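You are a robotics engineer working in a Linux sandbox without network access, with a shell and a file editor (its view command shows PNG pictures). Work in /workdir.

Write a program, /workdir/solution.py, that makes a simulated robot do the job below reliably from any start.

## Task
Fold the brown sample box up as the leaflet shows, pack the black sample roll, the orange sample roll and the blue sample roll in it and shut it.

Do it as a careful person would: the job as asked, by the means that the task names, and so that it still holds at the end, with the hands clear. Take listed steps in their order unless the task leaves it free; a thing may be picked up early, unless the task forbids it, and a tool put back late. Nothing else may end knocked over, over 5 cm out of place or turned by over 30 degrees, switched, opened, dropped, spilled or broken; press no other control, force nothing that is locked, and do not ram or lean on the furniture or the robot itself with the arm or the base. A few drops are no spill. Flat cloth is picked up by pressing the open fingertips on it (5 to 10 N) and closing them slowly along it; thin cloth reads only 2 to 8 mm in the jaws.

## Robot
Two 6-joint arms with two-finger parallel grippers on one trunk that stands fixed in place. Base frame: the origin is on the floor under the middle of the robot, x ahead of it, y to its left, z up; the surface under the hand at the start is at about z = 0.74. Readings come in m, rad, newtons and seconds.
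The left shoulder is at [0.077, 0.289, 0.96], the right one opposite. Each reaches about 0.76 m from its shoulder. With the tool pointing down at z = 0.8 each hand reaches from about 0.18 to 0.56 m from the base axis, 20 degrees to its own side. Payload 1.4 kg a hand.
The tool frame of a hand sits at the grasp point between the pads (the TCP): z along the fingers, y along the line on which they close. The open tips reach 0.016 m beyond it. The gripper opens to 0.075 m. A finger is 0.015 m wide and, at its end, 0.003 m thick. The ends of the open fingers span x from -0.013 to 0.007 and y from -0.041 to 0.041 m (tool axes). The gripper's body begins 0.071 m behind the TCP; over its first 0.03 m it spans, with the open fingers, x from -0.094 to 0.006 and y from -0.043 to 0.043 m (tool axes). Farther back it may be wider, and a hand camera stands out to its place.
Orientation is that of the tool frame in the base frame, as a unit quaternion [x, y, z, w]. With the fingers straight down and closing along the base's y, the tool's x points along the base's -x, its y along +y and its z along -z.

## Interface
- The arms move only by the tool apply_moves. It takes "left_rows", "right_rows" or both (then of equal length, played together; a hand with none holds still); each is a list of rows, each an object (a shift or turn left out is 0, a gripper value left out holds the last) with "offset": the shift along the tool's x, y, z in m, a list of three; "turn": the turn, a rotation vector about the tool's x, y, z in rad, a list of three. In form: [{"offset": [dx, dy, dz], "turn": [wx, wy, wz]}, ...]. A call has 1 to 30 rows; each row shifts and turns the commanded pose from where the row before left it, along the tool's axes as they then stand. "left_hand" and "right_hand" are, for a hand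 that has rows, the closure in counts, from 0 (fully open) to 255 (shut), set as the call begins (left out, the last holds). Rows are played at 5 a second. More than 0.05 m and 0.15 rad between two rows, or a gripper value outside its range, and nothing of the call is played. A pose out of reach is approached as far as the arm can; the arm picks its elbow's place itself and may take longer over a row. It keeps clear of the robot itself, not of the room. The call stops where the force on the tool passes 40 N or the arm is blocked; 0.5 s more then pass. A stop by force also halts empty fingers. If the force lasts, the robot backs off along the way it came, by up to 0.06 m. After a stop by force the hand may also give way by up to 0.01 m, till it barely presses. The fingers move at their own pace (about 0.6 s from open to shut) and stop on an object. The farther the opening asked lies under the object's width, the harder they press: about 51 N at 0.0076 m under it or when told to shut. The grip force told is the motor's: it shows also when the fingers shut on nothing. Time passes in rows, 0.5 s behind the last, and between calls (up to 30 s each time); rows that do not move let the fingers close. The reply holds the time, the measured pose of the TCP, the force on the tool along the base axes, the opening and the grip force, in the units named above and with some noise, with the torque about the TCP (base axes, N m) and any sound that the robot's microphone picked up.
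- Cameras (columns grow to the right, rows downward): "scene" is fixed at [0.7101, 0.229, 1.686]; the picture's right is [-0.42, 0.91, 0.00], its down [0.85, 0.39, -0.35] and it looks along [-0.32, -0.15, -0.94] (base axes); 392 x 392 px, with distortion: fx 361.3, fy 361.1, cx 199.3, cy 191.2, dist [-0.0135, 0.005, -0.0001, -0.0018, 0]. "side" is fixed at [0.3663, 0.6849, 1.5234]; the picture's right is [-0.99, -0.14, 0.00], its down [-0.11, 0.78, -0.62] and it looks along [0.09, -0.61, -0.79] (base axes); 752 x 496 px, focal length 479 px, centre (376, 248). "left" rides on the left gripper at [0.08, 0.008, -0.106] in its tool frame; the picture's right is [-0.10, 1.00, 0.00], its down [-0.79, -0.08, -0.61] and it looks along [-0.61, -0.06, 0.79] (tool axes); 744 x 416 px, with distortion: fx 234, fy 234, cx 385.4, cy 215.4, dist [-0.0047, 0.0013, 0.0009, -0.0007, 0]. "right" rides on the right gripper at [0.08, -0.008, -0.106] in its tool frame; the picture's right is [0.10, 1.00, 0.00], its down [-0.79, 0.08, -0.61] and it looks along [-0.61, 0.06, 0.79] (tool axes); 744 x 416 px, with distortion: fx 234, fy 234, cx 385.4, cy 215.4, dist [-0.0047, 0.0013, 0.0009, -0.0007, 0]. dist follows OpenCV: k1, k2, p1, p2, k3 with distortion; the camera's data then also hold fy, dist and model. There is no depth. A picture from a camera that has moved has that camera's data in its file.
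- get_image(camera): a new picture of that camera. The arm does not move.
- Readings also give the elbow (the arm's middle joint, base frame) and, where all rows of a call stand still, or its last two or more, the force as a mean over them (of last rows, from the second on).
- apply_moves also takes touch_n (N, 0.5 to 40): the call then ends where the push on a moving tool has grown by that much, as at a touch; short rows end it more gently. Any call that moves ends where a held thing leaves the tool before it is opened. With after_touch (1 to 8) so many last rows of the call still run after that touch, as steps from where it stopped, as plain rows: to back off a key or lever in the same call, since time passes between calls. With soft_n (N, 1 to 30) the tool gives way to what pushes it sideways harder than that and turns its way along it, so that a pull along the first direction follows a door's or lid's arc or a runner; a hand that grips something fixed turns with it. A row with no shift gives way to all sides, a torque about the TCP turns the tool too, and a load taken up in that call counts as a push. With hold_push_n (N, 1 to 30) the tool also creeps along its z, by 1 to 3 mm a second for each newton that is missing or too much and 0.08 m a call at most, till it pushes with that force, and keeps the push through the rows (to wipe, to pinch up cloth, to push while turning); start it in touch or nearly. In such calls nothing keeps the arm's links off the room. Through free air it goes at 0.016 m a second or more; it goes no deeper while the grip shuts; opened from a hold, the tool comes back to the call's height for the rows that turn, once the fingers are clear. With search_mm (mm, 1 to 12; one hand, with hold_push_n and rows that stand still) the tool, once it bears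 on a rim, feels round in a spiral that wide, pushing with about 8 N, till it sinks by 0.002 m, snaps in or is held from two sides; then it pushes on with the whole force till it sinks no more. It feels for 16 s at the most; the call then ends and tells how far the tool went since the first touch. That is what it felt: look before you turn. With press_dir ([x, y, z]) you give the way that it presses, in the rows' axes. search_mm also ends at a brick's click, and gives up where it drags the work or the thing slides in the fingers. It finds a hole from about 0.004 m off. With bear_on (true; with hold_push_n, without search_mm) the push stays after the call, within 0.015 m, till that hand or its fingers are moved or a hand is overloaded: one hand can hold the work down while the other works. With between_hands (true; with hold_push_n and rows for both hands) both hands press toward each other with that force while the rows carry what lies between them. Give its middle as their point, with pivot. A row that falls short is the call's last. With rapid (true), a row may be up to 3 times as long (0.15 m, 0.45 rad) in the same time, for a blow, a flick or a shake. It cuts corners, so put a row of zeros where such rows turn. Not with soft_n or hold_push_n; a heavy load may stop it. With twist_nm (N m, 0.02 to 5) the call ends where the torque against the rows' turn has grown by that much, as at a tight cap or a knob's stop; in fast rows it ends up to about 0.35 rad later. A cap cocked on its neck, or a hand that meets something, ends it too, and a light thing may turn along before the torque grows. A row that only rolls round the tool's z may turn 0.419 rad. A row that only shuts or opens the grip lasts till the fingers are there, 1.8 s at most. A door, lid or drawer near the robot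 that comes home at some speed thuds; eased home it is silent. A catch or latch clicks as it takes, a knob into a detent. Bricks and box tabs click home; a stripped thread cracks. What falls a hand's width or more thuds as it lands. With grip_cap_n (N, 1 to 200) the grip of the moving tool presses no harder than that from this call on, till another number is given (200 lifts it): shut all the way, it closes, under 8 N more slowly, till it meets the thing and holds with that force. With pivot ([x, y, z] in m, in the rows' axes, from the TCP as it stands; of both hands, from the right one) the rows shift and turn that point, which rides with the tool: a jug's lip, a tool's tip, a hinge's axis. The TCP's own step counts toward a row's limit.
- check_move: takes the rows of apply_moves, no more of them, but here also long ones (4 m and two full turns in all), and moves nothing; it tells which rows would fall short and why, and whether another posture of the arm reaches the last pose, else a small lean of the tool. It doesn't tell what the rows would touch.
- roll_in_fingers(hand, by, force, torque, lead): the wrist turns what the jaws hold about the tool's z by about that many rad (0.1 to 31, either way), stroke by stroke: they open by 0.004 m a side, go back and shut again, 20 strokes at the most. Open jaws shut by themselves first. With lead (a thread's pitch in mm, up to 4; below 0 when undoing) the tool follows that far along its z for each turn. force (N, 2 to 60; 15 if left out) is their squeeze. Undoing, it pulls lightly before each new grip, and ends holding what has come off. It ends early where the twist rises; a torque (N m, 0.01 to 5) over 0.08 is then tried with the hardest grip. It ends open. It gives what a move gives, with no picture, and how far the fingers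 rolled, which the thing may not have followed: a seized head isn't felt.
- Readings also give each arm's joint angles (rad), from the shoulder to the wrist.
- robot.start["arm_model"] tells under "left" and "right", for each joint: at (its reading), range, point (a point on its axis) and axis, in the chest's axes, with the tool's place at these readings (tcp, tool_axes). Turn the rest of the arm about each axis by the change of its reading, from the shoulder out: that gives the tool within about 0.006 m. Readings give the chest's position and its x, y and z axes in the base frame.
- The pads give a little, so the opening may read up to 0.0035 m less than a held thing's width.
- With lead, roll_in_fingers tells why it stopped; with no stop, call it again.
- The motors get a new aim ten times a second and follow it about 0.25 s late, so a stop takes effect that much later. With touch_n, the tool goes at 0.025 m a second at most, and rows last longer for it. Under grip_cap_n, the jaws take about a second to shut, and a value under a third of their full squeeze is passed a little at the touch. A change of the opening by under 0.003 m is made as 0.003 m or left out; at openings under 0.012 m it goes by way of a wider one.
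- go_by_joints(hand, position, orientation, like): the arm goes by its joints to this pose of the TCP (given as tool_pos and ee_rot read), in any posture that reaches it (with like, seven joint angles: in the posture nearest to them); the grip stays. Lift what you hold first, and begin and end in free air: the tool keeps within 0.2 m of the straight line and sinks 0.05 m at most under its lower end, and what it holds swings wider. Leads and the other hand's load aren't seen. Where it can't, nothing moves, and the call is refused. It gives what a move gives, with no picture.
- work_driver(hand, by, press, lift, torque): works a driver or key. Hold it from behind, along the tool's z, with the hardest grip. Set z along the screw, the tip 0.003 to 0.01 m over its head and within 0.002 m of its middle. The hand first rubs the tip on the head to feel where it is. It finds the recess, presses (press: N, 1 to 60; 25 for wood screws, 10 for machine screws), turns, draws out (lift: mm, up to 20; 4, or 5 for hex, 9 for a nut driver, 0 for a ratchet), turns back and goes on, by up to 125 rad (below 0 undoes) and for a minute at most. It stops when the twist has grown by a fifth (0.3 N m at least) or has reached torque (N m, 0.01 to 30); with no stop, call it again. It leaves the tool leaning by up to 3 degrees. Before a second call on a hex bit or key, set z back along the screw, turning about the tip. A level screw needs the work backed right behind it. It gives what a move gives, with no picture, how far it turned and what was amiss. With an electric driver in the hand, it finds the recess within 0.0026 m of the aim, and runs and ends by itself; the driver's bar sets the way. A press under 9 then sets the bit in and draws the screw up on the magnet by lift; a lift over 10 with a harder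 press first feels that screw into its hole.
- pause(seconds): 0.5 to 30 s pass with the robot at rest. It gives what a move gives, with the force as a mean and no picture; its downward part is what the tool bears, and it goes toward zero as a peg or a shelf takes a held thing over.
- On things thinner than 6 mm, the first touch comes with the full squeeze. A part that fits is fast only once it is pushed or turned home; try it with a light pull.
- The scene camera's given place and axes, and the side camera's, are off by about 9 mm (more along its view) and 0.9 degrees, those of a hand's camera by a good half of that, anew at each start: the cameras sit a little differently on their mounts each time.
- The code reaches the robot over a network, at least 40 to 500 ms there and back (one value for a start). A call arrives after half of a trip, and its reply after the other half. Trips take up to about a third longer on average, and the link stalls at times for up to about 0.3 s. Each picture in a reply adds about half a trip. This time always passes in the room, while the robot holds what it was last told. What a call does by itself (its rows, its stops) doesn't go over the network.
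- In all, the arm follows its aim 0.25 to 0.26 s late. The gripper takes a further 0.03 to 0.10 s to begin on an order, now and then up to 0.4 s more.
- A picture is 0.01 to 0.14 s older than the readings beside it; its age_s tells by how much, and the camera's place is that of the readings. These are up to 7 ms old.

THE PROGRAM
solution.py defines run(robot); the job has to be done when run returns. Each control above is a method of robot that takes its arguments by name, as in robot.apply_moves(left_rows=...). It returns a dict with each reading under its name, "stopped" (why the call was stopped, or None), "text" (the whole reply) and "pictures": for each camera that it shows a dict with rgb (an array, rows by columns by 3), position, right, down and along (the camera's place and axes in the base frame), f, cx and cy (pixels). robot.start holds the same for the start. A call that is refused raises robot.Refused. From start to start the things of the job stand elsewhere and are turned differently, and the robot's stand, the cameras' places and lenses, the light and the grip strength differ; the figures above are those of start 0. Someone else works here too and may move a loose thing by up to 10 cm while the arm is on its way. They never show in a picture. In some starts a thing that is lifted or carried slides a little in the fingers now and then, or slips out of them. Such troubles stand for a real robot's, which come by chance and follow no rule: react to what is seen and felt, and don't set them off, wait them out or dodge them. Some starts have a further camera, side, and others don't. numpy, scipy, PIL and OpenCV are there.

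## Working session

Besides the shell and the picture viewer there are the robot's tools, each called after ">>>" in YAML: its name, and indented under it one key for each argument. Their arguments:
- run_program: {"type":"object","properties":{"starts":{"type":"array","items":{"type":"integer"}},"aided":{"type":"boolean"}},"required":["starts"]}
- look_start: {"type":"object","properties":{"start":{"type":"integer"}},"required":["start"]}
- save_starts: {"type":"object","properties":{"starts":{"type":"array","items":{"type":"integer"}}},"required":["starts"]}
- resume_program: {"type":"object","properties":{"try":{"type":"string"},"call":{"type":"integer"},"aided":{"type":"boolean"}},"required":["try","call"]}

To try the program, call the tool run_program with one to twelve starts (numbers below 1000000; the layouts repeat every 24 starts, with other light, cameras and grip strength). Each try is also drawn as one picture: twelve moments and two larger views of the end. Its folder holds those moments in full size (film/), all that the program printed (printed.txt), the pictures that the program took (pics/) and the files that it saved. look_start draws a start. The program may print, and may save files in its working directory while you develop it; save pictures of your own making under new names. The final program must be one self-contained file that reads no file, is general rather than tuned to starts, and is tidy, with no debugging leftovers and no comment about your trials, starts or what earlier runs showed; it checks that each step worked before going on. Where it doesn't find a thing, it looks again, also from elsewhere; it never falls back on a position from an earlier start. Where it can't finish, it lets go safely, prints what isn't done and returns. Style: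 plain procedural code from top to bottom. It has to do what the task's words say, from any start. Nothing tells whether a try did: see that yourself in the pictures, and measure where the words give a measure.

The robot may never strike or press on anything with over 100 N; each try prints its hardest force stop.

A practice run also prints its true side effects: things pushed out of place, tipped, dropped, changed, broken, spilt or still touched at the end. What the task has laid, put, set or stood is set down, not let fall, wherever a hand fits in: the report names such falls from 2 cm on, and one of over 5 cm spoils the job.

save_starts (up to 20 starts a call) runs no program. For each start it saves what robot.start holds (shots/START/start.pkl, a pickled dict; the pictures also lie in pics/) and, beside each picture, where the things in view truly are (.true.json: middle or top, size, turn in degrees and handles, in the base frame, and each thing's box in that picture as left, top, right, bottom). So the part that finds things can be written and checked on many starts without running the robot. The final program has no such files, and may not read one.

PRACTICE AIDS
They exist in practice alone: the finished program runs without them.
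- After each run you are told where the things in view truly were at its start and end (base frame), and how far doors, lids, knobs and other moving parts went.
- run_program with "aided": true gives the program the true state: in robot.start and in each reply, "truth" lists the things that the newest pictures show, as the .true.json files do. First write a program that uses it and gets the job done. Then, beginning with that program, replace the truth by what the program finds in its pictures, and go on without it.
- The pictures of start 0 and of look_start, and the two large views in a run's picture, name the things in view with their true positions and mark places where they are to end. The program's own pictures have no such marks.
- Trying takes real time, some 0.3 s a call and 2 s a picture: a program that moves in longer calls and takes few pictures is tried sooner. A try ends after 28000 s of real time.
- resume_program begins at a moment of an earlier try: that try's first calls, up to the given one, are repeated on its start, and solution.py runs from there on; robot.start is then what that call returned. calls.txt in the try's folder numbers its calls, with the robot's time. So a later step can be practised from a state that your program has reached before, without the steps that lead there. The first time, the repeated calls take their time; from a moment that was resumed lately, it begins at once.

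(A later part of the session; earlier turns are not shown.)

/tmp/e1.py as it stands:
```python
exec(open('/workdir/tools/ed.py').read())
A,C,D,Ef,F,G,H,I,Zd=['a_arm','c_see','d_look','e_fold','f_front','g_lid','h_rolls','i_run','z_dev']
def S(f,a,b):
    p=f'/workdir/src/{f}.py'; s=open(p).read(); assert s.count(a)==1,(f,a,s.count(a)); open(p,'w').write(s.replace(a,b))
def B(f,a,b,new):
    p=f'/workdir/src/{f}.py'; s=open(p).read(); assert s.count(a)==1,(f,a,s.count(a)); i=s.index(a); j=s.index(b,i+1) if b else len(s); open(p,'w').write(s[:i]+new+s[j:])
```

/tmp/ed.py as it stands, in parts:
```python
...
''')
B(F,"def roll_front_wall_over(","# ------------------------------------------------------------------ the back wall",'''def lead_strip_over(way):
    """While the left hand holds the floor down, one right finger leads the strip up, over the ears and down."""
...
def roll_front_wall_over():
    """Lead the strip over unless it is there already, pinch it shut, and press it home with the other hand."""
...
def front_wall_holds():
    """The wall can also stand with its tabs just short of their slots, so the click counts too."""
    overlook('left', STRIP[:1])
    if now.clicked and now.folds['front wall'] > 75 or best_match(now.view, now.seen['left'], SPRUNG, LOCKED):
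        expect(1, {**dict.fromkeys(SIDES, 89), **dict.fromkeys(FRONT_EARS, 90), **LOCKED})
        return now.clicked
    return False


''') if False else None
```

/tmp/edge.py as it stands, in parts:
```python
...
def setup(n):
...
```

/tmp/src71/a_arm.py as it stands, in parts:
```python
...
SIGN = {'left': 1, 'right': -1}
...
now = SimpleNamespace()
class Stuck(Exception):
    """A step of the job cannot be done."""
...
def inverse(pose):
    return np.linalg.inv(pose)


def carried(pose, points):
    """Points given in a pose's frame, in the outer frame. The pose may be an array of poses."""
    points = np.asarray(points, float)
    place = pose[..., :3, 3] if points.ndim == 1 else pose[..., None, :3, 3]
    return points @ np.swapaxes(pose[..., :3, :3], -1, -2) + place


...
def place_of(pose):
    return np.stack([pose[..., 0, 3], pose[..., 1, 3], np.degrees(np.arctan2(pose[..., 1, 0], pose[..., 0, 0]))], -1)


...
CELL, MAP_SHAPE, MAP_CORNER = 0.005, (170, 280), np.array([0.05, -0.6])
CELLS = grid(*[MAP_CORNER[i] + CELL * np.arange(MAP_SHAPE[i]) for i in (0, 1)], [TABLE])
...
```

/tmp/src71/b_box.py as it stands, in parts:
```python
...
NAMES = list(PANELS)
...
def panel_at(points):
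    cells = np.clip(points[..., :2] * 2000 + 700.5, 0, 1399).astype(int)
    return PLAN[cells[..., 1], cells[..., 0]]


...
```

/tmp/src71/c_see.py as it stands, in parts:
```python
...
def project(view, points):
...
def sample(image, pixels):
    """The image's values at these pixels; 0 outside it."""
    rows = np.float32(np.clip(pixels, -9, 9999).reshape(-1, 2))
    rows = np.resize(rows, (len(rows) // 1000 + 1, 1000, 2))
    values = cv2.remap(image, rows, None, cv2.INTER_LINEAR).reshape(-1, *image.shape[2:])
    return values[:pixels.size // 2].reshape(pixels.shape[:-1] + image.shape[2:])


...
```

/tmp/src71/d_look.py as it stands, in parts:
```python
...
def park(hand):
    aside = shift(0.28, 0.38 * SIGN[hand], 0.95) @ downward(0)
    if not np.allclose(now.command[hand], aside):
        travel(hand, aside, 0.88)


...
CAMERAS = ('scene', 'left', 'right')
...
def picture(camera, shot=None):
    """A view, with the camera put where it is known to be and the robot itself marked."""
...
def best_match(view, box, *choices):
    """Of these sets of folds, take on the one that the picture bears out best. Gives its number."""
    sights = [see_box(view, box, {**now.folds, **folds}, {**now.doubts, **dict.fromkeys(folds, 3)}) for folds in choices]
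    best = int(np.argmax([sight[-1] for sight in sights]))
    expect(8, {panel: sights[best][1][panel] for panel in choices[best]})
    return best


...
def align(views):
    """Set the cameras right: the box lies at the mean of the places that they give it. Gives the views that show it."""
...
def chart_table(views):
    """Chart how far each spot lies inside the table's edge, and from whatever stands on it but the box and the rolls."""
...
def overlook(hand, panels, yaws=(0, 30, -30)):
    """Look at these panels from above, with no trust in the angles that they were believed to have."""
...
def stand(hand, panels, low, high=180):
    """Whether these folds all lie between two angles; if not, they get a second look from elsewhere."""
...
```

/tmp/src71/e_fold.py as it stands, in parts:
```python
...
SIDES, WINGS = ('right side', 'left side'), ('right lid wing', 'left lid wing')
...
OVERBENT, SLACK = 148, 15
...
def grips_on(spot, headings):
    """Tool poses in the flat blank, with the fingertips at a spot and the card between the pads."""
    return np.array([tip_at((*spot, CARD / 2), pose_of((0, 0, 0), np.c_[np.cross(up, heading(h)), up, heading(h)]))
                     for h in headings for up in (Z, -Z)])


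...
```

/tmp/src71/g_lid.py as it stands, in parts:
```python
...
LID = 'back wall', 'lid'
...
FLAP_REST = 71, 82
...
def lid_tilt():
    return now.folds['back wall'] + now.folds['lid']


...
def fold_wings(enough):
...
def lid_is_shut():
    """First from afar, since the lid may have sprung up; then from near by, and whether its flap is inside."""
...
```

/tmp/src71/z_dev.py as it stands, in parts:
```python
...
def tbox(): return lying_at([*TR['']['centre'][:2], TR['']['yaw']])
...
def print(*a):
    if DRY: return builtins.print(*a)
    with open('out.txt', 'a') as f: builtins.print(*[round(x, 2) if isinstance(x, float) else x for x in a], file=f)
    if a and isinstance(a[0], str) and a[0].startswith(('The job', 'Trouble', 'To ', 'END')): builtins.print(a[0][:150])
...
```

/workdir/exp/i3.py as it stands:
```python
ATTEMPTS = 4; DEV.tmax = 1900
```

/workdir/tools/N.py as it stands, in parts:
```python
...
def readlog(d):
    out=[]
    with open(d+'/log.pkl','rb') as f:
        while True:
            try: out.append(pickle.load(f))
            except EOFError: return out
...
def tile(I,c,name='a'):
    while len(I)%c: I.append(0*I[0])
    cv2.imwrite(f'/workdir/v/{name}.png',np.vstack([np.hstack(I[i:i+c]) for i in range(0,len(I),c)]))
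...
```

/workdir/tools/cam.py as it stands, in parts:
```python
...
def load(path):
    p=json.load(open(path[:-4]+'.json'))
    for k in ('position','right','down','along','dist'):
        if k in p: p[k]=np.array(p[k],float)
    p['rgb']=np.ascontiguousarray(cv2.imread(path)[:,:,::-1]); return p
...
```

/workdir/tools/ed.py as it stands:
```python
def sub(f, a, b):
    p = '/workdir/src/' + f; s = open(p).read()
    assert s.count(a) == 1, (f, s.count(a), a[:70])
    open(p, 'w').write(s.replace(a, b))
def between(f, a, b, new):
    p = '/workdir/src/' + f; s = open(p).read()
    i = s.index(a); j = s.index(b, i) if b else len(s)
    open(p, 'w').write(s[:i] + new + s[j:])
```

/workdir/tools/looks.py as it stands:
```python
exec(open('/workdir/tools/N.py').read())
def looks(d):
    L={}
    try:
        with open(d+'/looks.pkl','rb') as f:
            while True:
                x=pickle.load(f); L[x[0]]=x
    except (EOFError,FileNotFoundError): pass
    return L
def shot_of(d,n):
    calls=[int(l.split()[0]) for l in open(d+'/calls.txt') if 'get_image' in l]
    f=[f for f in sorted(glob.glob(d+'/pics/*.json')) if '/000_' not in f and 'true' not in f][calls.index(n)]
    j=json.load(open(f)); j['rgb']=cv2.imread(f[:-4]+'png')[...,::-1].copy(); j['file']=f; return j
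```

```bash
cd /workdir && python3 - <<'EOF'
s=open('/tmp/ed.py').read()
s=s.replace('''B(F,"def roll_front_wall_over(","# ------------------------------------------------------------------ the back wall",''','''B(F,"def roll_front_wall_over(",None,''')
s=s.replace('''        return now.clicked
    return False


\'\'\') if False else None''','''        return now.clicked or now.attempt > 2
    return False
\'\'\')''')
s+='''
S(G,"grips_on((0.094 * su, 0.257), [-90 - su * slant])","grips_on((0.098 * su, 0.257), [-90 - su * slant])")
S(G,"        aim = OVERBENT + 2 + 2 * now.attempt\\n","        aim = 154 + now.attempt\\n")
S(G,"def fold_wings(enough):\\n    for wing in [wing for wing in WINGS if now.folds[wing] < enough]:","def fold_wings():\\n    for wing in [wing for wing in WINGS if now.folds[wing] < WINGS_IN]:")
S(G,"FLAP_REST = 71, 82\\n","WINGS_IN, FLAP_REST = 87, (71, 82)\\n")
S(I,"lambda: fold_wings(84), lambda: stand('left', WINGS, 84))","fold_wings, lambda: stand('left', WINGS, WINGS_IN))")
B(G,"def lid_is_shut(",None,\'\'\'def lid_is_shut():
    """A lid whose flap is not inside springs up. So look first from afar, and then from near by."""
    for hand in SIGN:
        park(hand)
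    best_match(picture('scene'), now.box, *[dict(zip(LID, folds)) for folds in ((88, 90), (54, 57), (52, 38), (42, 18))])
    overlook('left', LID)
    return lid_tilt() > 173
\'\'\')
S(I,"ATTEMPTS = 5","ATTEMPTS = 6")
'''
open('/tmp/ed.py','w').write(s)
EOF
python3 /tmp/ed.py && ./mk i3 && (for k in 0 1; do (for n in $(seq $k 2 23); do python3 tools/dry.py $n > /tmp/dry_$n.txt 2>&1; done) & done; wait); for n in $(seq 0 23); do echo "--$n: $(grep -c push_blank /tmp/dry_$n.txt) pushes; $(grep END /tmp/dry_$n.txt | cut -c1-30)"; grep -E '!!!|poor|Trouble|To |The job|Error' /tmp/dry_$n.txt | cut -c1-140; done
```

```text
--0: 2 pushes; END step 15 t1051 LS89 RS89 LF
   poor way choose right 4 0.12
--1: 1 pushes; END step 15 t1050 LS89 RS89 LF
   !!! arms right -0.007 ['travel', 'pick_roll', 'set_aside']
   !!! arms right -0.057 ['correct', 'pick_roll', 'set_aside']
   !!! arms right -0.052 ['set_aside', 'clear_rolls', 'carry_out']
   poor way choose right 4 0.12
--2: 1 pushes; END step 15 t1014 LS89 RS89 LF
--3: 2 pushes; END step 15 t1050 LS89 RS89 LF
   poor way choose right 4 0.12
--4: 1 pushes; END step 15 t1019 LS89 RS89 LF
   poor way choose right 4 0.12
--5: 0 pushes; END step 15 t999 LS89 RS89 LFE
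   poor way choose right 4 0.12
--6: 2 pushes; END step 15 t1031 LS89 RS89 LF
--7: 2 pushes; END step 15 t1031 LS89 RS89 LF
   poor way choose right 4 0.12
--8: 1 pushes; END step 15 t1041 LS89 RS89 LF
   poor way choose right 4 0.12
--9: 1 pushes; END step 15 t1050 LS89 RS89 LF
   poor way choose right 4 0.12
--10: 1 pushes; END step 15 t1029 LS89 RS89 LF
--11: 2 pushes; END step 15 t1035 LS89 RS89 LF
   poor way choose right 4 0.12
--12: 2 pushes; END step 15 t1058 LS89 RS89 LF
   poor way choose right 4 0.12
--13: 1 pushes; END step 15 t1031 LS89 RS89 LF
--14: 2 pushes; END step 15 t1065 LS89 RS89 LF
--15: 2 pushes; END step 15 t1065 LS89 RS89 LF
   poor way choose right 4 0.12
--16: 0 pushes; END step 15 t1034 LS89 RS89 LF
   poor way choose right 4 0.12
--17: 2 pushes; END step 15 t1060 LS89 RS89 LF
   poor way choose right 4 0.12
--18: 0 pushes; END step 15 t1023 LS89 RS89 LF
--19: 1 pushes; END step 15 t1039 LS89 RS89 LF
--20: 1 pushes; END step 15 t1041 LS89 RS89 LF
   poor way choose right 4 0.12
--21: 1 pushes; END step 15 t1022 LS89 RS89 LF
   poor way choose right 4 0.12
--22: 19 pushes; END step 3 t401 
Trouble when trying to fold the side walls up: the blank does not slide to where I can fold it
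Trouble when trying to fold the side walls up: the blank lies where I cannot push it
Trouble when trying to fold the side walls up: the blank lies where I cannot push it
Trouble when trying to fold the side walls up: the blank lies where I cannot push it
The job is not done: I could not fold the side walls up, nor any step after that.
--23: 1 pushes; END step 15 t1034 LS89 RS89 LF
   poor way choose right 4 0.12
```

```bash
cd /workdir && head -30 /tmp/dry_22.txt | cut -c1-120; for n in 13 14 6 10 18 2; do echo $n; grep -E "push_blank|carry_for|==" /tmp/dry_$n.txt | sed 's/.*box//' | tr '\n' ' '; echo; done; cat > /tmp/ch.py <<'EOF'
exec(open('/tmp/edge.py').read().split("if __name__")[0])
I=[]
for n in map(int,sys.argv[1:]):
    views,b=setup(n); vs=align(views)
    for lower in (0,1):
        if lower: chart_table(vs)
        else:
            G={}; exec(''.join(open(f).read() for f in sorted(glob.glob('/tmp/src71/[a-y]_*.py'))),G); G['now']=now; G['chart_table'](vs)
        im=np.zeros((*MAP_SHAPE,3),np.uint8); im[now.inside>0]=(60,140,60); im[now.apart<0]=(0,0,220)
        im[(panel_at(carried(inverse(now.box), CELLS)) < 255).reshape(MAP_SHAPE)]=(100,170,220)
        I.append(cv2.resize(im[::-1,::-1],None,fx=1.3,fy=1.3,interpolation=cv2.INTER_NEAREST))
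        print(n,lower,[round(0.05+CELL*np.nonzero(now.inside[:,j]>0)[0].min(),3) for j in (70,120,160)])
tile(I,4)
EOF
python3 /tmp/ch.py 22 14 13 17 18 3
```

```text
0 t0 == 1 find the rolls a0 cpu4:  box[436,264,-9]
39 t68 == 2 move the rolls out of the way a0 cpu4:  box[436,264,-9]
48 t87  push_blank  box[399,249,5]
56 t104  push_blank  box[302,233,16]
64 t119  push_blank  box[306,243,19]
72 t133  push_blank  box[310,253,23]
78 t145  push_blank  box[347,268,39]
86 t157  push_blank  box[330,242,38]
94 t168  push_blank  box[326,238,43]
103 t186  push_blank  box[333,243,46]
112 t205  push_blank  box[340,249,50]
120 t220  push_blank  box[327,231,41]
Trouble when trying to fold the side walls up: the blank does not slide to where I can fold it
133 t244  push_blank  box[335,236,44]
142 t263  push_blank  box[326,224,40]
151 t281  push_blank  box[334,229,44]
160 t300  push_blank  box[327,221,40]
169 t317  push_blank  box[335,226,44]
178 t336  push_blank  box[327,214,39]
187 t354  push_blank  box[334,220,43]
195 t365  push_blank  box[340,227,47]
204 t384  push_blank  box[329,209,40]
Trouble when trying to fold the side walls up: the blank lies where I cannot push it
Trouble when trying to fold the side walls up: the blank lies where I cannot push it
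Trouble when trying to fold the side walls up: the blank lies where I cannot push it
The job is not done: I could not fold the side walls up, nor any step after that.
END step 3 t401 
13
[523,205,60] [523,205,60] [473,105,39] [465,105,35] [465,105,35] [415,55,55] [415,80,-5] [415,80,-5] [415,80,-5] [390,-45,10] [390,-45,10] [390,55,10] [390,55,10] [390,55,10] [390,55,10] [403,55,30] [415,55,-20] [428,30,10] [428,30,10] [428,30,10] [428,30,10] [428,30,10] [428,30,10] [428,30,10] [428,30,10] 
14
[491,81,6] [491,81,6] [457,71,30] [454,106,34] [453,105,30] [453,105,30] [465,105,55] [428,130,5] [428,130,5] [428,130,5] [415,-45,5] [415,-45,5] [428,80,20] [428,80,20] [428,80,20] [440,80,5] [440,80,5] [453,-20,30] [465,-20,-10] [465,-20,5] [465,-20,5] [465,-20,5] [465,-20,5] [465,-20,5] [465,-20,5] [465,-20,5] [465,-20,5] 
6
[486,18,-7] [486,18,-7] [432,-9,13] [415,-3,30] [415,5,30] [453,55,30] [415,55,55] [415,80,-5] [415,80,-5] [415,80,-5] [390,-45,10] [390,-45,10] [390,55,10] [390,55,10] [390,55,10] [390,55,10] [403,55,30] [415,55,-20] [428,30,10] [428,30,10] [428,30,10] [428,30,10] [428,30,10] [428,30,10] [428,30,10] [428,30,10] 
10
[505,13,20] [505,13,20] [423,-24,30] [428,-20,30] [465,5,30] [415,30,40] [415,80,-5] [415,80,-5] [415,80,-5] [390,-45,10] [390,-45,10] [390,55,10] [390,55,10] [390,55,10] [390,55,10] [403,55,30] [415,55,-20] [428,30,10] [428,30,10] [428,30,10] [428,30,10] [428,30,10] [428,30,10] [428,30,10] [428,30,10] 
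18
[448,84,37] [448,84,37] [440,80,35] [440,80,35] [415,55,55] [415,80,-5] [415,80,-5] [415,80,-5] [390,-45,10] [390,-45,10] [390,55,10] [390,55,10] [390,55,10] [390,55,10] [403,55,30] [415,55,-20] [428,30,10] [428,30,10] [428,30,10] [428,30,10] [428,30,10] [428,30,10] [428,30,10] [428,30,10] 
2
[503,51,7] [503,51,7] [436,61,28] [428,55,25] [453,55,25] [415,55,55] [415,80,-5] [415,80,-5] [415,80,-5] [390,-45,10] [390,-45,10] [390,55,10] [390,55,10] [390,55,10] [390,55,10] [403,55,30] [415,55,-20] [428,30,10] [428,30,10] [428,30,10] [428,30,10] [428,30,10] [428,30,10] [428,30,10] [428,30,10] 
22 0 [np.float64(0.25), np.float64(0.245), np.float64(0.245)]
22 1 [np.float64(0.255), np.float64(0.25), np.float64(0.245)]
14 0 [np.float64(0.345), np.float64(0.345), np.float64(0.34)]
14 1 [np.float64(0.36), np.float64(0.355), np.float64(0.355)]
13 0 [np.float64(0.31), np.float64(0.31), np.float64(0.305)]
13 1 [np.float64(0.32), np.float64(0.315), np.float64(0.31)]
17 0 [np.float64(0.215), np.float64(0.21), np.float64(0.21)]
17 1 [np.float64(0.215), np.float64(0.21), np.float64(0.21)]
18 0 [np.float64(0.3), np.float64(0.3), np.float64(0.305)]
18 1 [np.float64(0.305), np.float64(0.305), np.float64(0.31)]
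3 0 [np.float64(0.25), np.float64(0.245), np.float64(0.25)]
3 1 [np.float64(0.25), np.float64(0.245), np.float64(0.25)]
```

View /workdir/v/a.png

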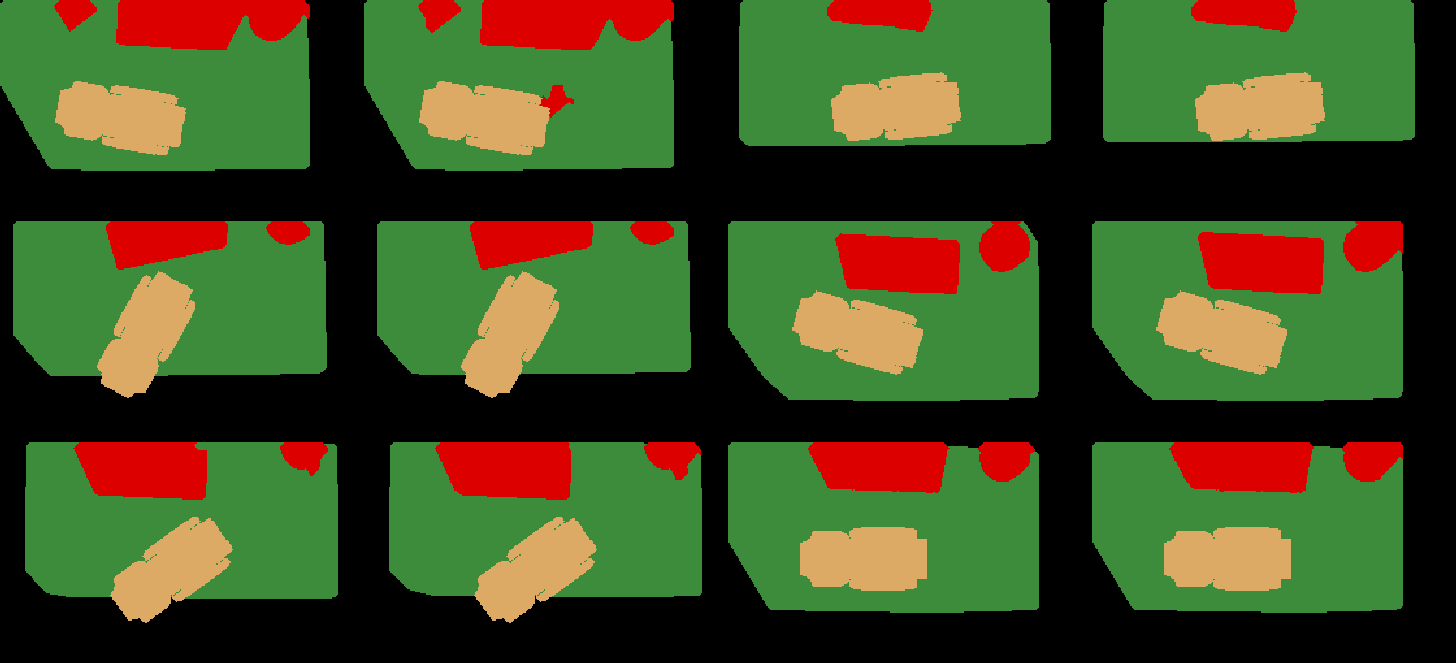

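```bash
cd /workdir && cat > /tmp/ed.py <<'EOF'
exec(open('/tmp/e1.py').read())
B(D,"def chart_table(","    now.inside = depth_in",'''def chart_table(views):
    """Chart how far each spot lies inside the table's edge, and from whatever stands on it but the box and the rolls."""
    green, under = [np.array([sample(view.mat * view.clear, project(view, CELLS - depth * Z)).reshape(MAP_SHAPE) > 0.5
                              for view in views]) for depth in (0, 0.03)]
    patches = ndimage.label(ndimage.binary_opening(green.any(0), iterations=2))[0]
    bare = patches == np.bincount(patches[patches > 0], minlength=2)[1:].argmax() + 1
    # The table's front face is as green as its top: its edge is where the spot under it still looks green.
    top = bare & (green & under).any(0)
    if not top.any():
        raise Stuck('no camera shows the table')
    table = np.zeros(MAP_SHAPE, np.uint8)
    cv2.fillConvexPoly(table, cv2.convexHull(cv2.findNonZero(np.uint8(top))), 1)
''')
EOF
python3 /tmp/ed.py && ./mk i3 && python3 /tmp/ch.py 22 14 13 | tr -d 'np.float64()' ; (for n in 22 14; do python3 tools/dry.py $n > /tmp/dry_$n.txt 2>&1 & done; wait); for n in 22 14; do cut -c1-110 /tmp/dry_$n.txt; done; ls runs/071_start62/pics/00[4-7]*png
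```

```text
22 0 [025, 025, 025]
22 1 [0255, 025, 025]
1 0 [035, 035, 03]
1 1 [03, 0355, 0355]
13 0 [031, 031, 0305]
13 1 [032, 0315, 031]
0 t0 == 1 find the rolls a0 cpu4:  box[436,264,-9]
39 t68 == 2 move the rolls out of the way a0 cpu4:  box[436,264,-9]
48 t88  push_blank  box[416,172,4]
55 t101  push_blank  box[417,79,17]
63 t115  push_blank  box[389,81,25]
94 t191  carry_for LS35 RS80 box[390,80,25]
98 t218  carry_for RS88 RFE-18 RBE-18 box[453,80,25]
107 t233  carry_for LS88 box[390,80,55]
111 t262  carry_for LFE-18 LBE-18 box[390,80,-5]
115 t271 == 3 fold the side walls up a0 cpu10:  box[390,80,-5]
   poor way choose right 4 0.12
145 t362 == 4 fold the back ears in a0 cpu10: LBE90 RBE90 box[390,80,-5]
152 t380  carry_for  box[378,-20,15]
183 t471 == 5 fold the front ears in a0 cpu12: LFE86 RFE86 box[378,-20,15]
193 t503  carry_for FW28 box[390,55,10]
197 t513 == 6 raise the front wall a0 cpu13:  box[390,55,10]
228 t569 == 7 roll the inner wall over a0 cpu13: LFE90 RFE90 FW89 WT79 IW100 box[390,55,10]
250 t638 == 8 raise the back wall a0 cpu13: BW36 LID10 box[390,55,10]
252 t642  carry_for  box[390,55,30]
267 t702  carry_for RW92 box[415,55,-20]
282 t729  carry_for LW59 box[428,30,10]
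296 t785 == 9 fold the lid's wings in a0 cpu23: LW92 box[428,30,10]
309 t836 == 10 fold the lid's flap in a0 cpu24: FL78 box[428,30,10]
323 t890 == 11 stand the lid up a0 cpu24: BW47 box[428,30,10]
343 t924 == 12 pack the black roll a0 cpu24:  box[428,30,10]
359 t951 == 13 pack the orange roll a0 cpu24:  box[428,30,10]
375 t979 == 14 pack the blue roll a0 cpu24:  box[428,30,10]
409 t1069 == 15 shut the lid a0 cpu25: BW88 LID90 box[428,30,10]
END step 15 t1072 LS89 RS89 LFE90 RFE90 LBE90 RBE90 FW89 WT79 IW100 BW88 LID90 FL78 LW92 RW92
0 t0 == 1 find the rolls a0 cpu4:  box[491,81,6]
39 t62 == 2 move the rolls out of the way a0 cpu4:  box[491,81,6]
48 t82  push_blank  box[457,71,30]
57 t100  push_blank  box[454,106,34]
89 t179  carry_for LS35 RS80 box[453,105,30]
93 t206  carry_for RS88 RFE-18 RBE-18 box[453,105,30]
102 t220  carry_for LS88 box[465,105,55]
106 t249  carry_for LFE-18 LBE-18 box[428,130,5]
110 t256 == 3 fold the side walls up a0 cpu9:  box[428,130,5]
140 t347 == 4 fold the back ears in a0 cpu9: LBE90 RBE90 box[428,130,5]
147 t365  carry_for  box[415,-45,5]
178 t456 == 5 fold the front ears in a0 cpu10: LFE86 RFE86 box[415,-45,5]
188 t488  carry_for FW28 box[428,80,20]
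192 t497 == 6 raise the front wall a0 cpu11:  box[428,80,20]
223 t555 == 7 roll the inner wall over a0 cpu11: LFE90 RFE90 FW89 WT79 IW100 box[428,80,20]
230 t571  carry_for  box[440,80,5]
247 t628 == 8 raise the back wall a0 cpu13: BW36 LID10 box[440,80,5]
249 t632  carry_for  box[453,-20,30]
264 t691  carry_for RW92 box[465,-20,-10]
279 t718  carry_for LW59 box[465,-20,5]
293 t775 == 9 fold the lid's wings in a0 cpu20: LW92 box[465,-20,5]
306 t826 == 10 fold the lid's flap in a0 cpu20: FL78 box[465,-20,5]
320 t881 == 11 stand the lid up a0 cpu20: BW47 box[465,-20,5]
340 t915 == 12 pack the black roll a0 cpu21:  box[465,-20,5]
356 t941 == 13 pack the orange roll a0 cpu21:  box[465,-20,5]
372 t969 == 14 pack the blue roll a0 cpu21:  box[465,-20,5]
407 t1061 == 15 shut the lid a0 cpu21: BW88 LID90 box[465,-20,5]
END step 15 t1065 LS89 RS89 LFE90 RFE90 LBE90 RBE90 FW89 WT79 IW100 BW88 LID90 FL78 LW92 RW92
runs/071_start62/pics/004_scene.png
runs/071_start62/pics/005_scene.png
runs/071_start62/pics/006_left.png
runs/071_start62/pics/007_right.png
```

```bash
cd /workdir && cat > /tmp/ch2.py <<'EOF'
exec(open('/workdir/tools/looks.py').read())
import json
def shot(d,name):
    j=json.load(open(f'{d}/pics/{name}.json')); j['rgb']=cv2.imread(f'{d}/pics/{name}.png')[...,::-1].copy(); return j
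for d in sorted(glob.glob('/workdir/runs/071_*')):
    log=readlog(d); S=pickle.load(open(d+'/state_1.pkl','rb'))[1]; vars(now).update(S); now.scene_fix=np.eye(4); now.slant={h:np.zeros(3) for h in SIGN}
    now.doubts=dict.fromkeys(NAMES[1:],0.3); now.reply=log[0][2]; V=[picture(c,shot(d,'000_'+c)) for c in CAMERAS]
    now.reply=[x[2] for x in log[:7] if 'left_tool_pos' in x[2]][-1]
    names=[f.split('/')[-1][:-4] for f in sorted(glob.glob(d+'/pics/00[1-9]*.png'))]; k=[i for i,n in enumerate(names) if 'left' in n][0]
    V+=[picture(c,shot(d,n)) for c,n in zip(CAMERAS,names[k-1:k+2])]
    chart_table(align(V)); print(d[-7:],[round(0.05+CELL*int(np.nonzero(now.inside[:,j]>0)[0].min()),3) for j in (70,120,160)],np.round(place_of(now.box)-place_of(tbox(log[0][4])),3))
EOF
python3 /tmp/ch2.py
cp -r src /tmp/src72
```

```text
start50 [0.3, 0.3, 0.305] [-0.007  0.013 -0.429]
start51 [0.26, 0.26, 0.255] [-0.003  0.004  0.206]
start53 [0.225, 0.22, 0.22] [ 0.015 -0.004  0.638]
start55 [0.25, 0.245, 0.24] [-0.009  0.001  0.893]
start56 [0.245, 0.245, 0.245] [-0.012 -0.    -0.897]
start58 [0.305, 0.305, 0.305] [ 0.002 -0.002  0.174]
start59 [0.2, 0.195, 0.2] [-0.002  0.001 -0.467]
start62 [0.35, 0.345, 0.345] [-0.006 -0.001 -0.347]
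start64 [0.205, 0.2, 0.2] [-0.005  0.004 -0.12 ]
start68 [0.25, 0.255, 0.255] [-0.004  0.    -1.504]
start69 [0.205, 0.205, 0.205] [-0.004 -0.     0.016]
start71 [0.26, 0.26, 0.26] [0.004 0.001 0.458]
```

```bash
cd /workdir && sed -i 's/for depth in (0, 0.03)\]/for depth in (0, 0.045)]/' src/d_look.py && python3 /tmp/ch2.py && ./mk i3 && sed -i 's/ATTEMPTS = 4; DEV.tmax = 1900/ATTEMPTS = 5; DEV.tmax = 1900/' exp/i3.py && ./mk i3 && python3 tools/dry.py 14 | tail -3 | cut -c1-100; cp -r src/* /tmp/src72/
```

```text
start50 [0.3, 0.305, 0.305] [-0.007  0.013 -0.429]
start51 [0.26, 0.26, 0.255] [-0.003  0.004  0.206]
start53 [0.225, 0.22, 0.22] [ 0.015 -0.004  0.638]
start55 [0.25, 0.245, 0.24] [-0.009  0.001  0.893]
start56 [0.245, 0.245, 0.245] [-0.012 -0.    -0.897]
start58 [0.3, 0.3, 0.305] [ 0.002 -0.002  0.174]
start59 [0.2, 0.195, 0.2] [-0.002  0.001 -0.467]
start62 [0.355, 0.355, 0.355] [-0.006 -0.001 -0.347]
start64 [0.205, 0.2, 0.2] [-0.005  0.004 -0.12 ]
start68 [0.25, 0.255, 0.255] [-0.004  0.    -1.504]
start69 [0.205, 0.205, 0.205] [-0.004 -0.     0.016]
start71 [0.26, 0.26, 0.26] [0.004 0.001 0.458]
372 t969 == 14 pack the blue roll a0 cpu22:  box[465,-20,5]
407 t1061 == 15 shut the lid a0 cpu22: BW88 LID90 box[465,-20,5]
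END step 15 t1065 LS89 RS89 LFE90 RFE90 LBE90 RBE90 FW89 WT79 IW100 BW88 LID90 FL78 LW92 RW92
```

>>> run_program:
  starts: [73,76,78,81,84,85,86,87,89,90,91,94]
  aided: true

```text
start 73: the program ran to its end; ended at 1902 s after 837 calls; force stops 0; side effects: none; picture: runs/072_start73/film.png
truly, at the start (base frame, m): brown sample box middle [0.503, 0.089, 0.741], turned -5.0 degrees; black sample roll middle [0.617, -0.125, 0.752], turned -38.0 degrees; brown sample box inside top [0.503, 0.091, 0.743], turned -5.0 degrees; orange sample roll middle [0.382, -0.118, 0.752], turned -114.0 degrees; blue sample roll middle [0.291, 0.074, 0.752], turned -145.0 degrees; brown sample box left back ear middle [0.413, 0.203, 0.741], turned to 0.0 degrees (shut 90.0, open 0.0); brown sample box left side middle [0.403, 0.098, 0.741], turned to 0.0 degrees (shut 90.0, open 0.0); brown sample box left lid wing middle [0.431, 0.305, 0.741], turned to 0.0 degrees (shut 90.0, open 0.0); brown sample box back wall middle [0.513, 0.194, 0.741], turned to -0.0 degrees (shut 90.0, open 0.0); brown sample box lid middle [0.522, 0.294, 0.741], turned to 0.0 degrees (shut 90.0, open 0.0); brown sample box left front ear middle [0.393, -0.008, 0.741], turned to 0.0 degrees (shut 90.0, open 0.0); brown sample box front wall middle [0.493, -0.016, 0.741], turned to -0.0 degrees (shut 90.0, open 0.0); brown sample box right back ear middle [0.612, 0.184, 0.741], turned to 0.0 degrees (shut 90.0, open 0.0); brown sample box wall top middle [0.491, -0.039, 0.741], turned to 0.0 degrees (shut 90.0, open 0.0); brown sample box lid flap middle [0.531, 0.39, 0.741], turned to 0.0 degrees (shut 90.0, open 0.0); brown sample box right side middle [0.603, 0.08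, 0.741], turned to 0.0 degrees (shut 90.0, open 0.0)
truly, at the end (base frame, m): brown sample box middle [0.498, -0.241, 0.741], turned 14.0 degrees; black sample roll middle [0.48, -0.211, 0.755], turned -31.0 degrees; brown sample box inside top [0.498, -0.239, 0.743], turned 14.0 degrees; orange sample roll middle [0.548, -0.236, 0.755], turned -149.0 degrees; blue sample roll middle [0.452, -0.278, 0.755], turned -128.0 degrees; brown sample box left side middle [0.418, -0.26, 0.761], turned to 88.1 degrees (shut 90.0, open 0.0); brown sample box left front ear middle [0.461, -0.336, 0.761], turned to 89.5 degrees (shut 90.0, open 0.0); brown sample box wall top middle [0.518, -0.322, 0.78], turned to 80.1 degrees (shut 90.0, open 0.0); brown sample box inner wall middle [0.517, -0.319, 0.762], turned to 98.7 degrees (shut 90.0, open 0.0); brown sample box front wall middle [0.518, -0.325, 0.761], turned to 89.3 degrees (shut 90.0, open 0.0); brown sample box left back ear middle [0.42, -0.174, 0.761], turned to 89.5 degrees (shut 90.0, open 0.0); brown sample box left lid wing middle [0.383, -0.104, 0.823], turned to 78.4 degrees (shut 90.0, open 0.0); brown sample box right front ear middle [0.574, -0.309, 0.761], turned to 89.5 degrees (shut 90.0, open 0.0); brown sample box back wall middle [0.473, -0.138, 0.744], turned to 6.2 degrees (shut 90.0, open 0.0); brown sample box lid middle [0.458, -0.075, 0.813], turned to 49.6 degrees (shut 90.0, open 0.0); brown sample box right side middle [0.578, -0.222, 0.761], turned to 88.8 degrees (shut 90.0, open 0.0)
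truly, parts that move: brown sample box left back ear turns from 90 (shut) to 0 (open) degrees: 0 at the start, -29.8 to 150.4 on the way, 89.5 at the end; brown sample box left side turns from 90 (shut) to 0 (open) degrees: 0 at the start, 0 to 148.4 on the way, 88.1 at the end; brown sample box left lid wing turns from 90 (shut) to 0 (open) degrees: 0 at the start, 0 to 148.9 on the way, 78.4 at the end; brown sample box back wall turns from 90 (shut) to 0 (open) degrees: -0 at the start, -1.3 to 48.8 on the way, 6.2 at the end; brown sample box lid turns from 90 (shut) to 0 (open) degrees: 0 at the start, -0.7 to 95.4 on the way, 49.6 at the end; brown sample box left front ear turns from 90 (shut) to 0 (open) degrees: 0 at the start, -29.1 to 144.3 on the way, 89.5 at the end; brown sample box front wall turns from 90 (shut) to 0 (open) degrees: -0 at the start, -0.6 to 91.6 on the way, 89.3 at the end; brown sample box right back ear turns from 90 (shut) to 0 (open) degrees: 0 at the start, -5.6 to 149.9 on the way, 89.4 at the end
To raise the back wall did not work at once.
To fold the lid's wings in did not work at once.
To stand the lid up did not work at once.
To shut the lid did not work at once.
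Trouble when trying to shut the lid: the box is not where it should be
Trouble when trying to shut the lid: the box lies where the left hand cannot work on it
Trouble when trying to shut the lid: the box is not where it should be
END step 15 t1901 LS88 RS89/91 LFE90 RFE90 LBE90/92 RBE89? FW89/88 WT80/78 IW99 BW6/12 LID50/45 FL70?/72 LW78/82 RW88?/93

start 76: the program ran to its end; ended at 1346 s after 618 calls; force stops 0; side effects: none; picture: runs/072_start76/film.png
truly, at the start (base frame, m): brown sample box middle [0.405, 0.128, 0.741], turned 8.0 degrees; black sample roll middle [0.38, -0.342, 0.752], turned -37.0 degrees; brown sample box inside top [0.405, 0.13, 0.743], turned 8.0 degrees; orange sample roll middle [0.26, -0.105, 0.752], turned -5.0 degrees; blue sample roll middle [0.448, -0.202, 0.752], turned 49.0 degrees; brown sample box left side middle [0.305, 0.114, 0.741], turned to 0.0 degrees (shut 90.0, open 0.0); brown sample box left front ear middle [0.321, 0.008, 0.741], turned to 0.0 degrees (shut 90.0, open 0.0); brown sample box left back ear middle [0.291, 0.218, 0.741], turned to 0.0 degrees (shut 90.0, open 0.0); brown sample box inner wall middle [0.426, -0.021, 0.741], turned to 0.0 degrees (shut 90.0, open 0.0); brown sample box front wall middle [0.42, 0.023, 0.741], turned to -0.0 degrees (shut 90.0, open 0.0); brown sample box wall top middle [0.423, 0.001, 0.741], turned to 0.0 degrees (shut 90.0, open 0.0); brown sample box back wall middle [0.39, 0.233, 0.741], turned to -0.0 degrees (shut 90.0, open 0.0); brown sample box left lid wing middle [0.285, 0.322, 0.741], turned to 0.0 degrees (shut 90.0, open 0.0); brown sample box right side middle [0.505, 0.142, 0.741], turned to 0.0 degrees (shut 90.0, open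 0.0); brown sample box right front ear middle [0.52, 0.037, 0.741], turned to 0.0 degrees (shut 90.0, open 0.0); brown sample box lid middle [0.376, 0.332, 0.741], turned to 0.0 degrees (shut 90.0, open 0.0)
truly, at the end (base frame, m): brown sample box middle [0.404, 0.004, 0.741], turned 6.0 degrees; black sample roll middle [0.388, 0.039, 0.755], turned -32.0 degrees; brown sample box inside top [0.404, 0.006, 0.743], turned 6.0 degrees; orange sample roll middle [0.433, -0.027, 0.755], turned -85.0 degrees; blue sample roll middle [0.365, -0.031, 0.755], turned 58.0 degrees; brown sample box left front ear middle [0.355, -0.085, 0.76], turned to 89.5 degrees (shut 90.0, open 0.0); brown sample box left back ear middle [0.336, 0.081, 0.76], turned to 89.3 degrees (shut 90.0, open 0.0); brown sample box back wall middle [0.395, 0.091, 0.761], turned to 86.5 degrees (shut 90.0, open 0.0); brown sample box wall top middle [0.413, -0.079, 0.78], turned to 81.7 degrees (shut 90.0, open 0.0); brown sample box front wall middle [0.413, -0.082, 0.761], turned to 89.3 degrees (shut 90.0, open 0.0); brown sample box inner wall middle [0.412, -0.075, 0.762], turned to 97.1 degrees (shut 90.0, open 0.0); brown sample box lid flap middle [0.412, -0.071, 0.768], turned to 86.6 degrees (shut 90.0, open 0.0); brown sample box right back ear middle [0.455, 0.093, 0.76], turned to 89.2 degrees (shut 90.0, open 0.0); brown sample box right front ear middle [0.47, -0.073, 0.76], turned to 89.5 degrees (shut 90.0, open 0.0); brown sample box left side middle [0.323, -0.004, 0.761], turned to 90.0 degrees (shut 90.0, open 0.0); brown sample box lid middle [0.403, 0.011, 0.781], turned to 92.2 degrees (shut 90.0, open 0.0)
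truly, parts that move: brown sample box left side turns from 90 (shut) to 0 (open) degrees: 0 at the start, -0.1 to 147.9 on the way, 90 at the end; brown sample box left front ear turns from 90 (shut) to 0 (open) degrees: 0 at the start, -27.8 to 145.1 on the way, 89.5 at the end; brown sample box left back ear turns from 90 (shut) to 0 (open) degrees: 0 at the start, -27.8 to 150.6 on the way, 89.3 at the end; brown sample box inner wall turns from 90 (shut) to 0 (open) degrees: 0 at the start, 0 to 109.9 on the way, 97.1 at the end; brown sample box front wall turns from 90 (shut) to 0 (open) degrees: -0 at the start, -0.7 to 91 on the way, 89.3 at the end; brown sample box wall top turns from 90 (shut) to 0 (open) degrees: 0 at the start, 0 to 98.5 on the way, 81.7 at the end; brown sample box back wall turns from 90 (shut) to 0 (open) degrees: -0 at the start, -2 to 86.5 on the way, 86.5 at the end; brown sample box left lid wing turns from 90 (shut) to 0 (open) degrees: 0 at the start, 0 to 149.1 on the way, 89.2 at the end
END step 15 t1346 LS90/92 RS90?/92 LFE90 RFE90 LBE89/91 RBE89 FW89 WT82/78 IW97/100 BW86/89 LID92/89 FL87/78 LW89?/92 RW92?/94

start 78: the program ran to its end; ended at 1267 s after 630 calls; force stops 0; side effects: none; picture: runs/072_start78/film.png
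truly, at the start (base frame, m): brown sample box middle [0.483, 0.025, 0.741], turned -7.0 degrees; black sample roll middle [0.449, -0.33, 0.752], turned -35.0 degrees; brown sample box inside top [0.484, 0.026, 0.743], turned -7.0 degrees; orange sample roll middle [0.457, -0.193, 0.752], turned 166.0 degrees; blue sample roll middle [0.699, -0.322, 0.752], turned 30.0 degrees; brown sample box inner wall middle [0.465, -0.124, 0.741], turned to 0.0 degrees (shut 90.0, open 0.0); brown sample box left side middle [0.384, 0.037, 0.741], turned to 0.0 degrees (shut 90.0, open 0.0); brown sample box left front ear middle [0.371, -0.069, 0.741], turned to 0.0 degrees (shut 90.0, open 0.0); brown sample box wall top middle [0.468, -0.102, 0.741], turned to 0.0 degrees (shut 90.0, open 0.0); brown sample box left back ear middle [0.397, 0.141, 0.741], turned to 0.0 degrees (shut 90.0, open 0.0); brown sample box front wall middle [0.47, -0.08, 0.741], turned to -0.0 degrees (shut 90.0, open 0.0); brown sample box right front ear middle [0.57, -0.094, 0.741], turned to 0.0 degrees (shut 90.0, open 0.0); brown sample box back wall middle [0.497, 0.13, 0.741], turned to -0.0 degrees (shut 90.0, open 0.0); brown sample box left lid wing middle [0.419, 0.243, 0.741], turned to 0.0 degrees (shut 90.0, open 0.0); brown sample box lid middle [0.509, 0.229, 0.741], turned to 0.0 degrees (shut 90.0, open 0.0); brown sample box right side middle [0.583, 0.012, 0.741], turned to 0.0 degrees (shut 90.0, open 0.0)
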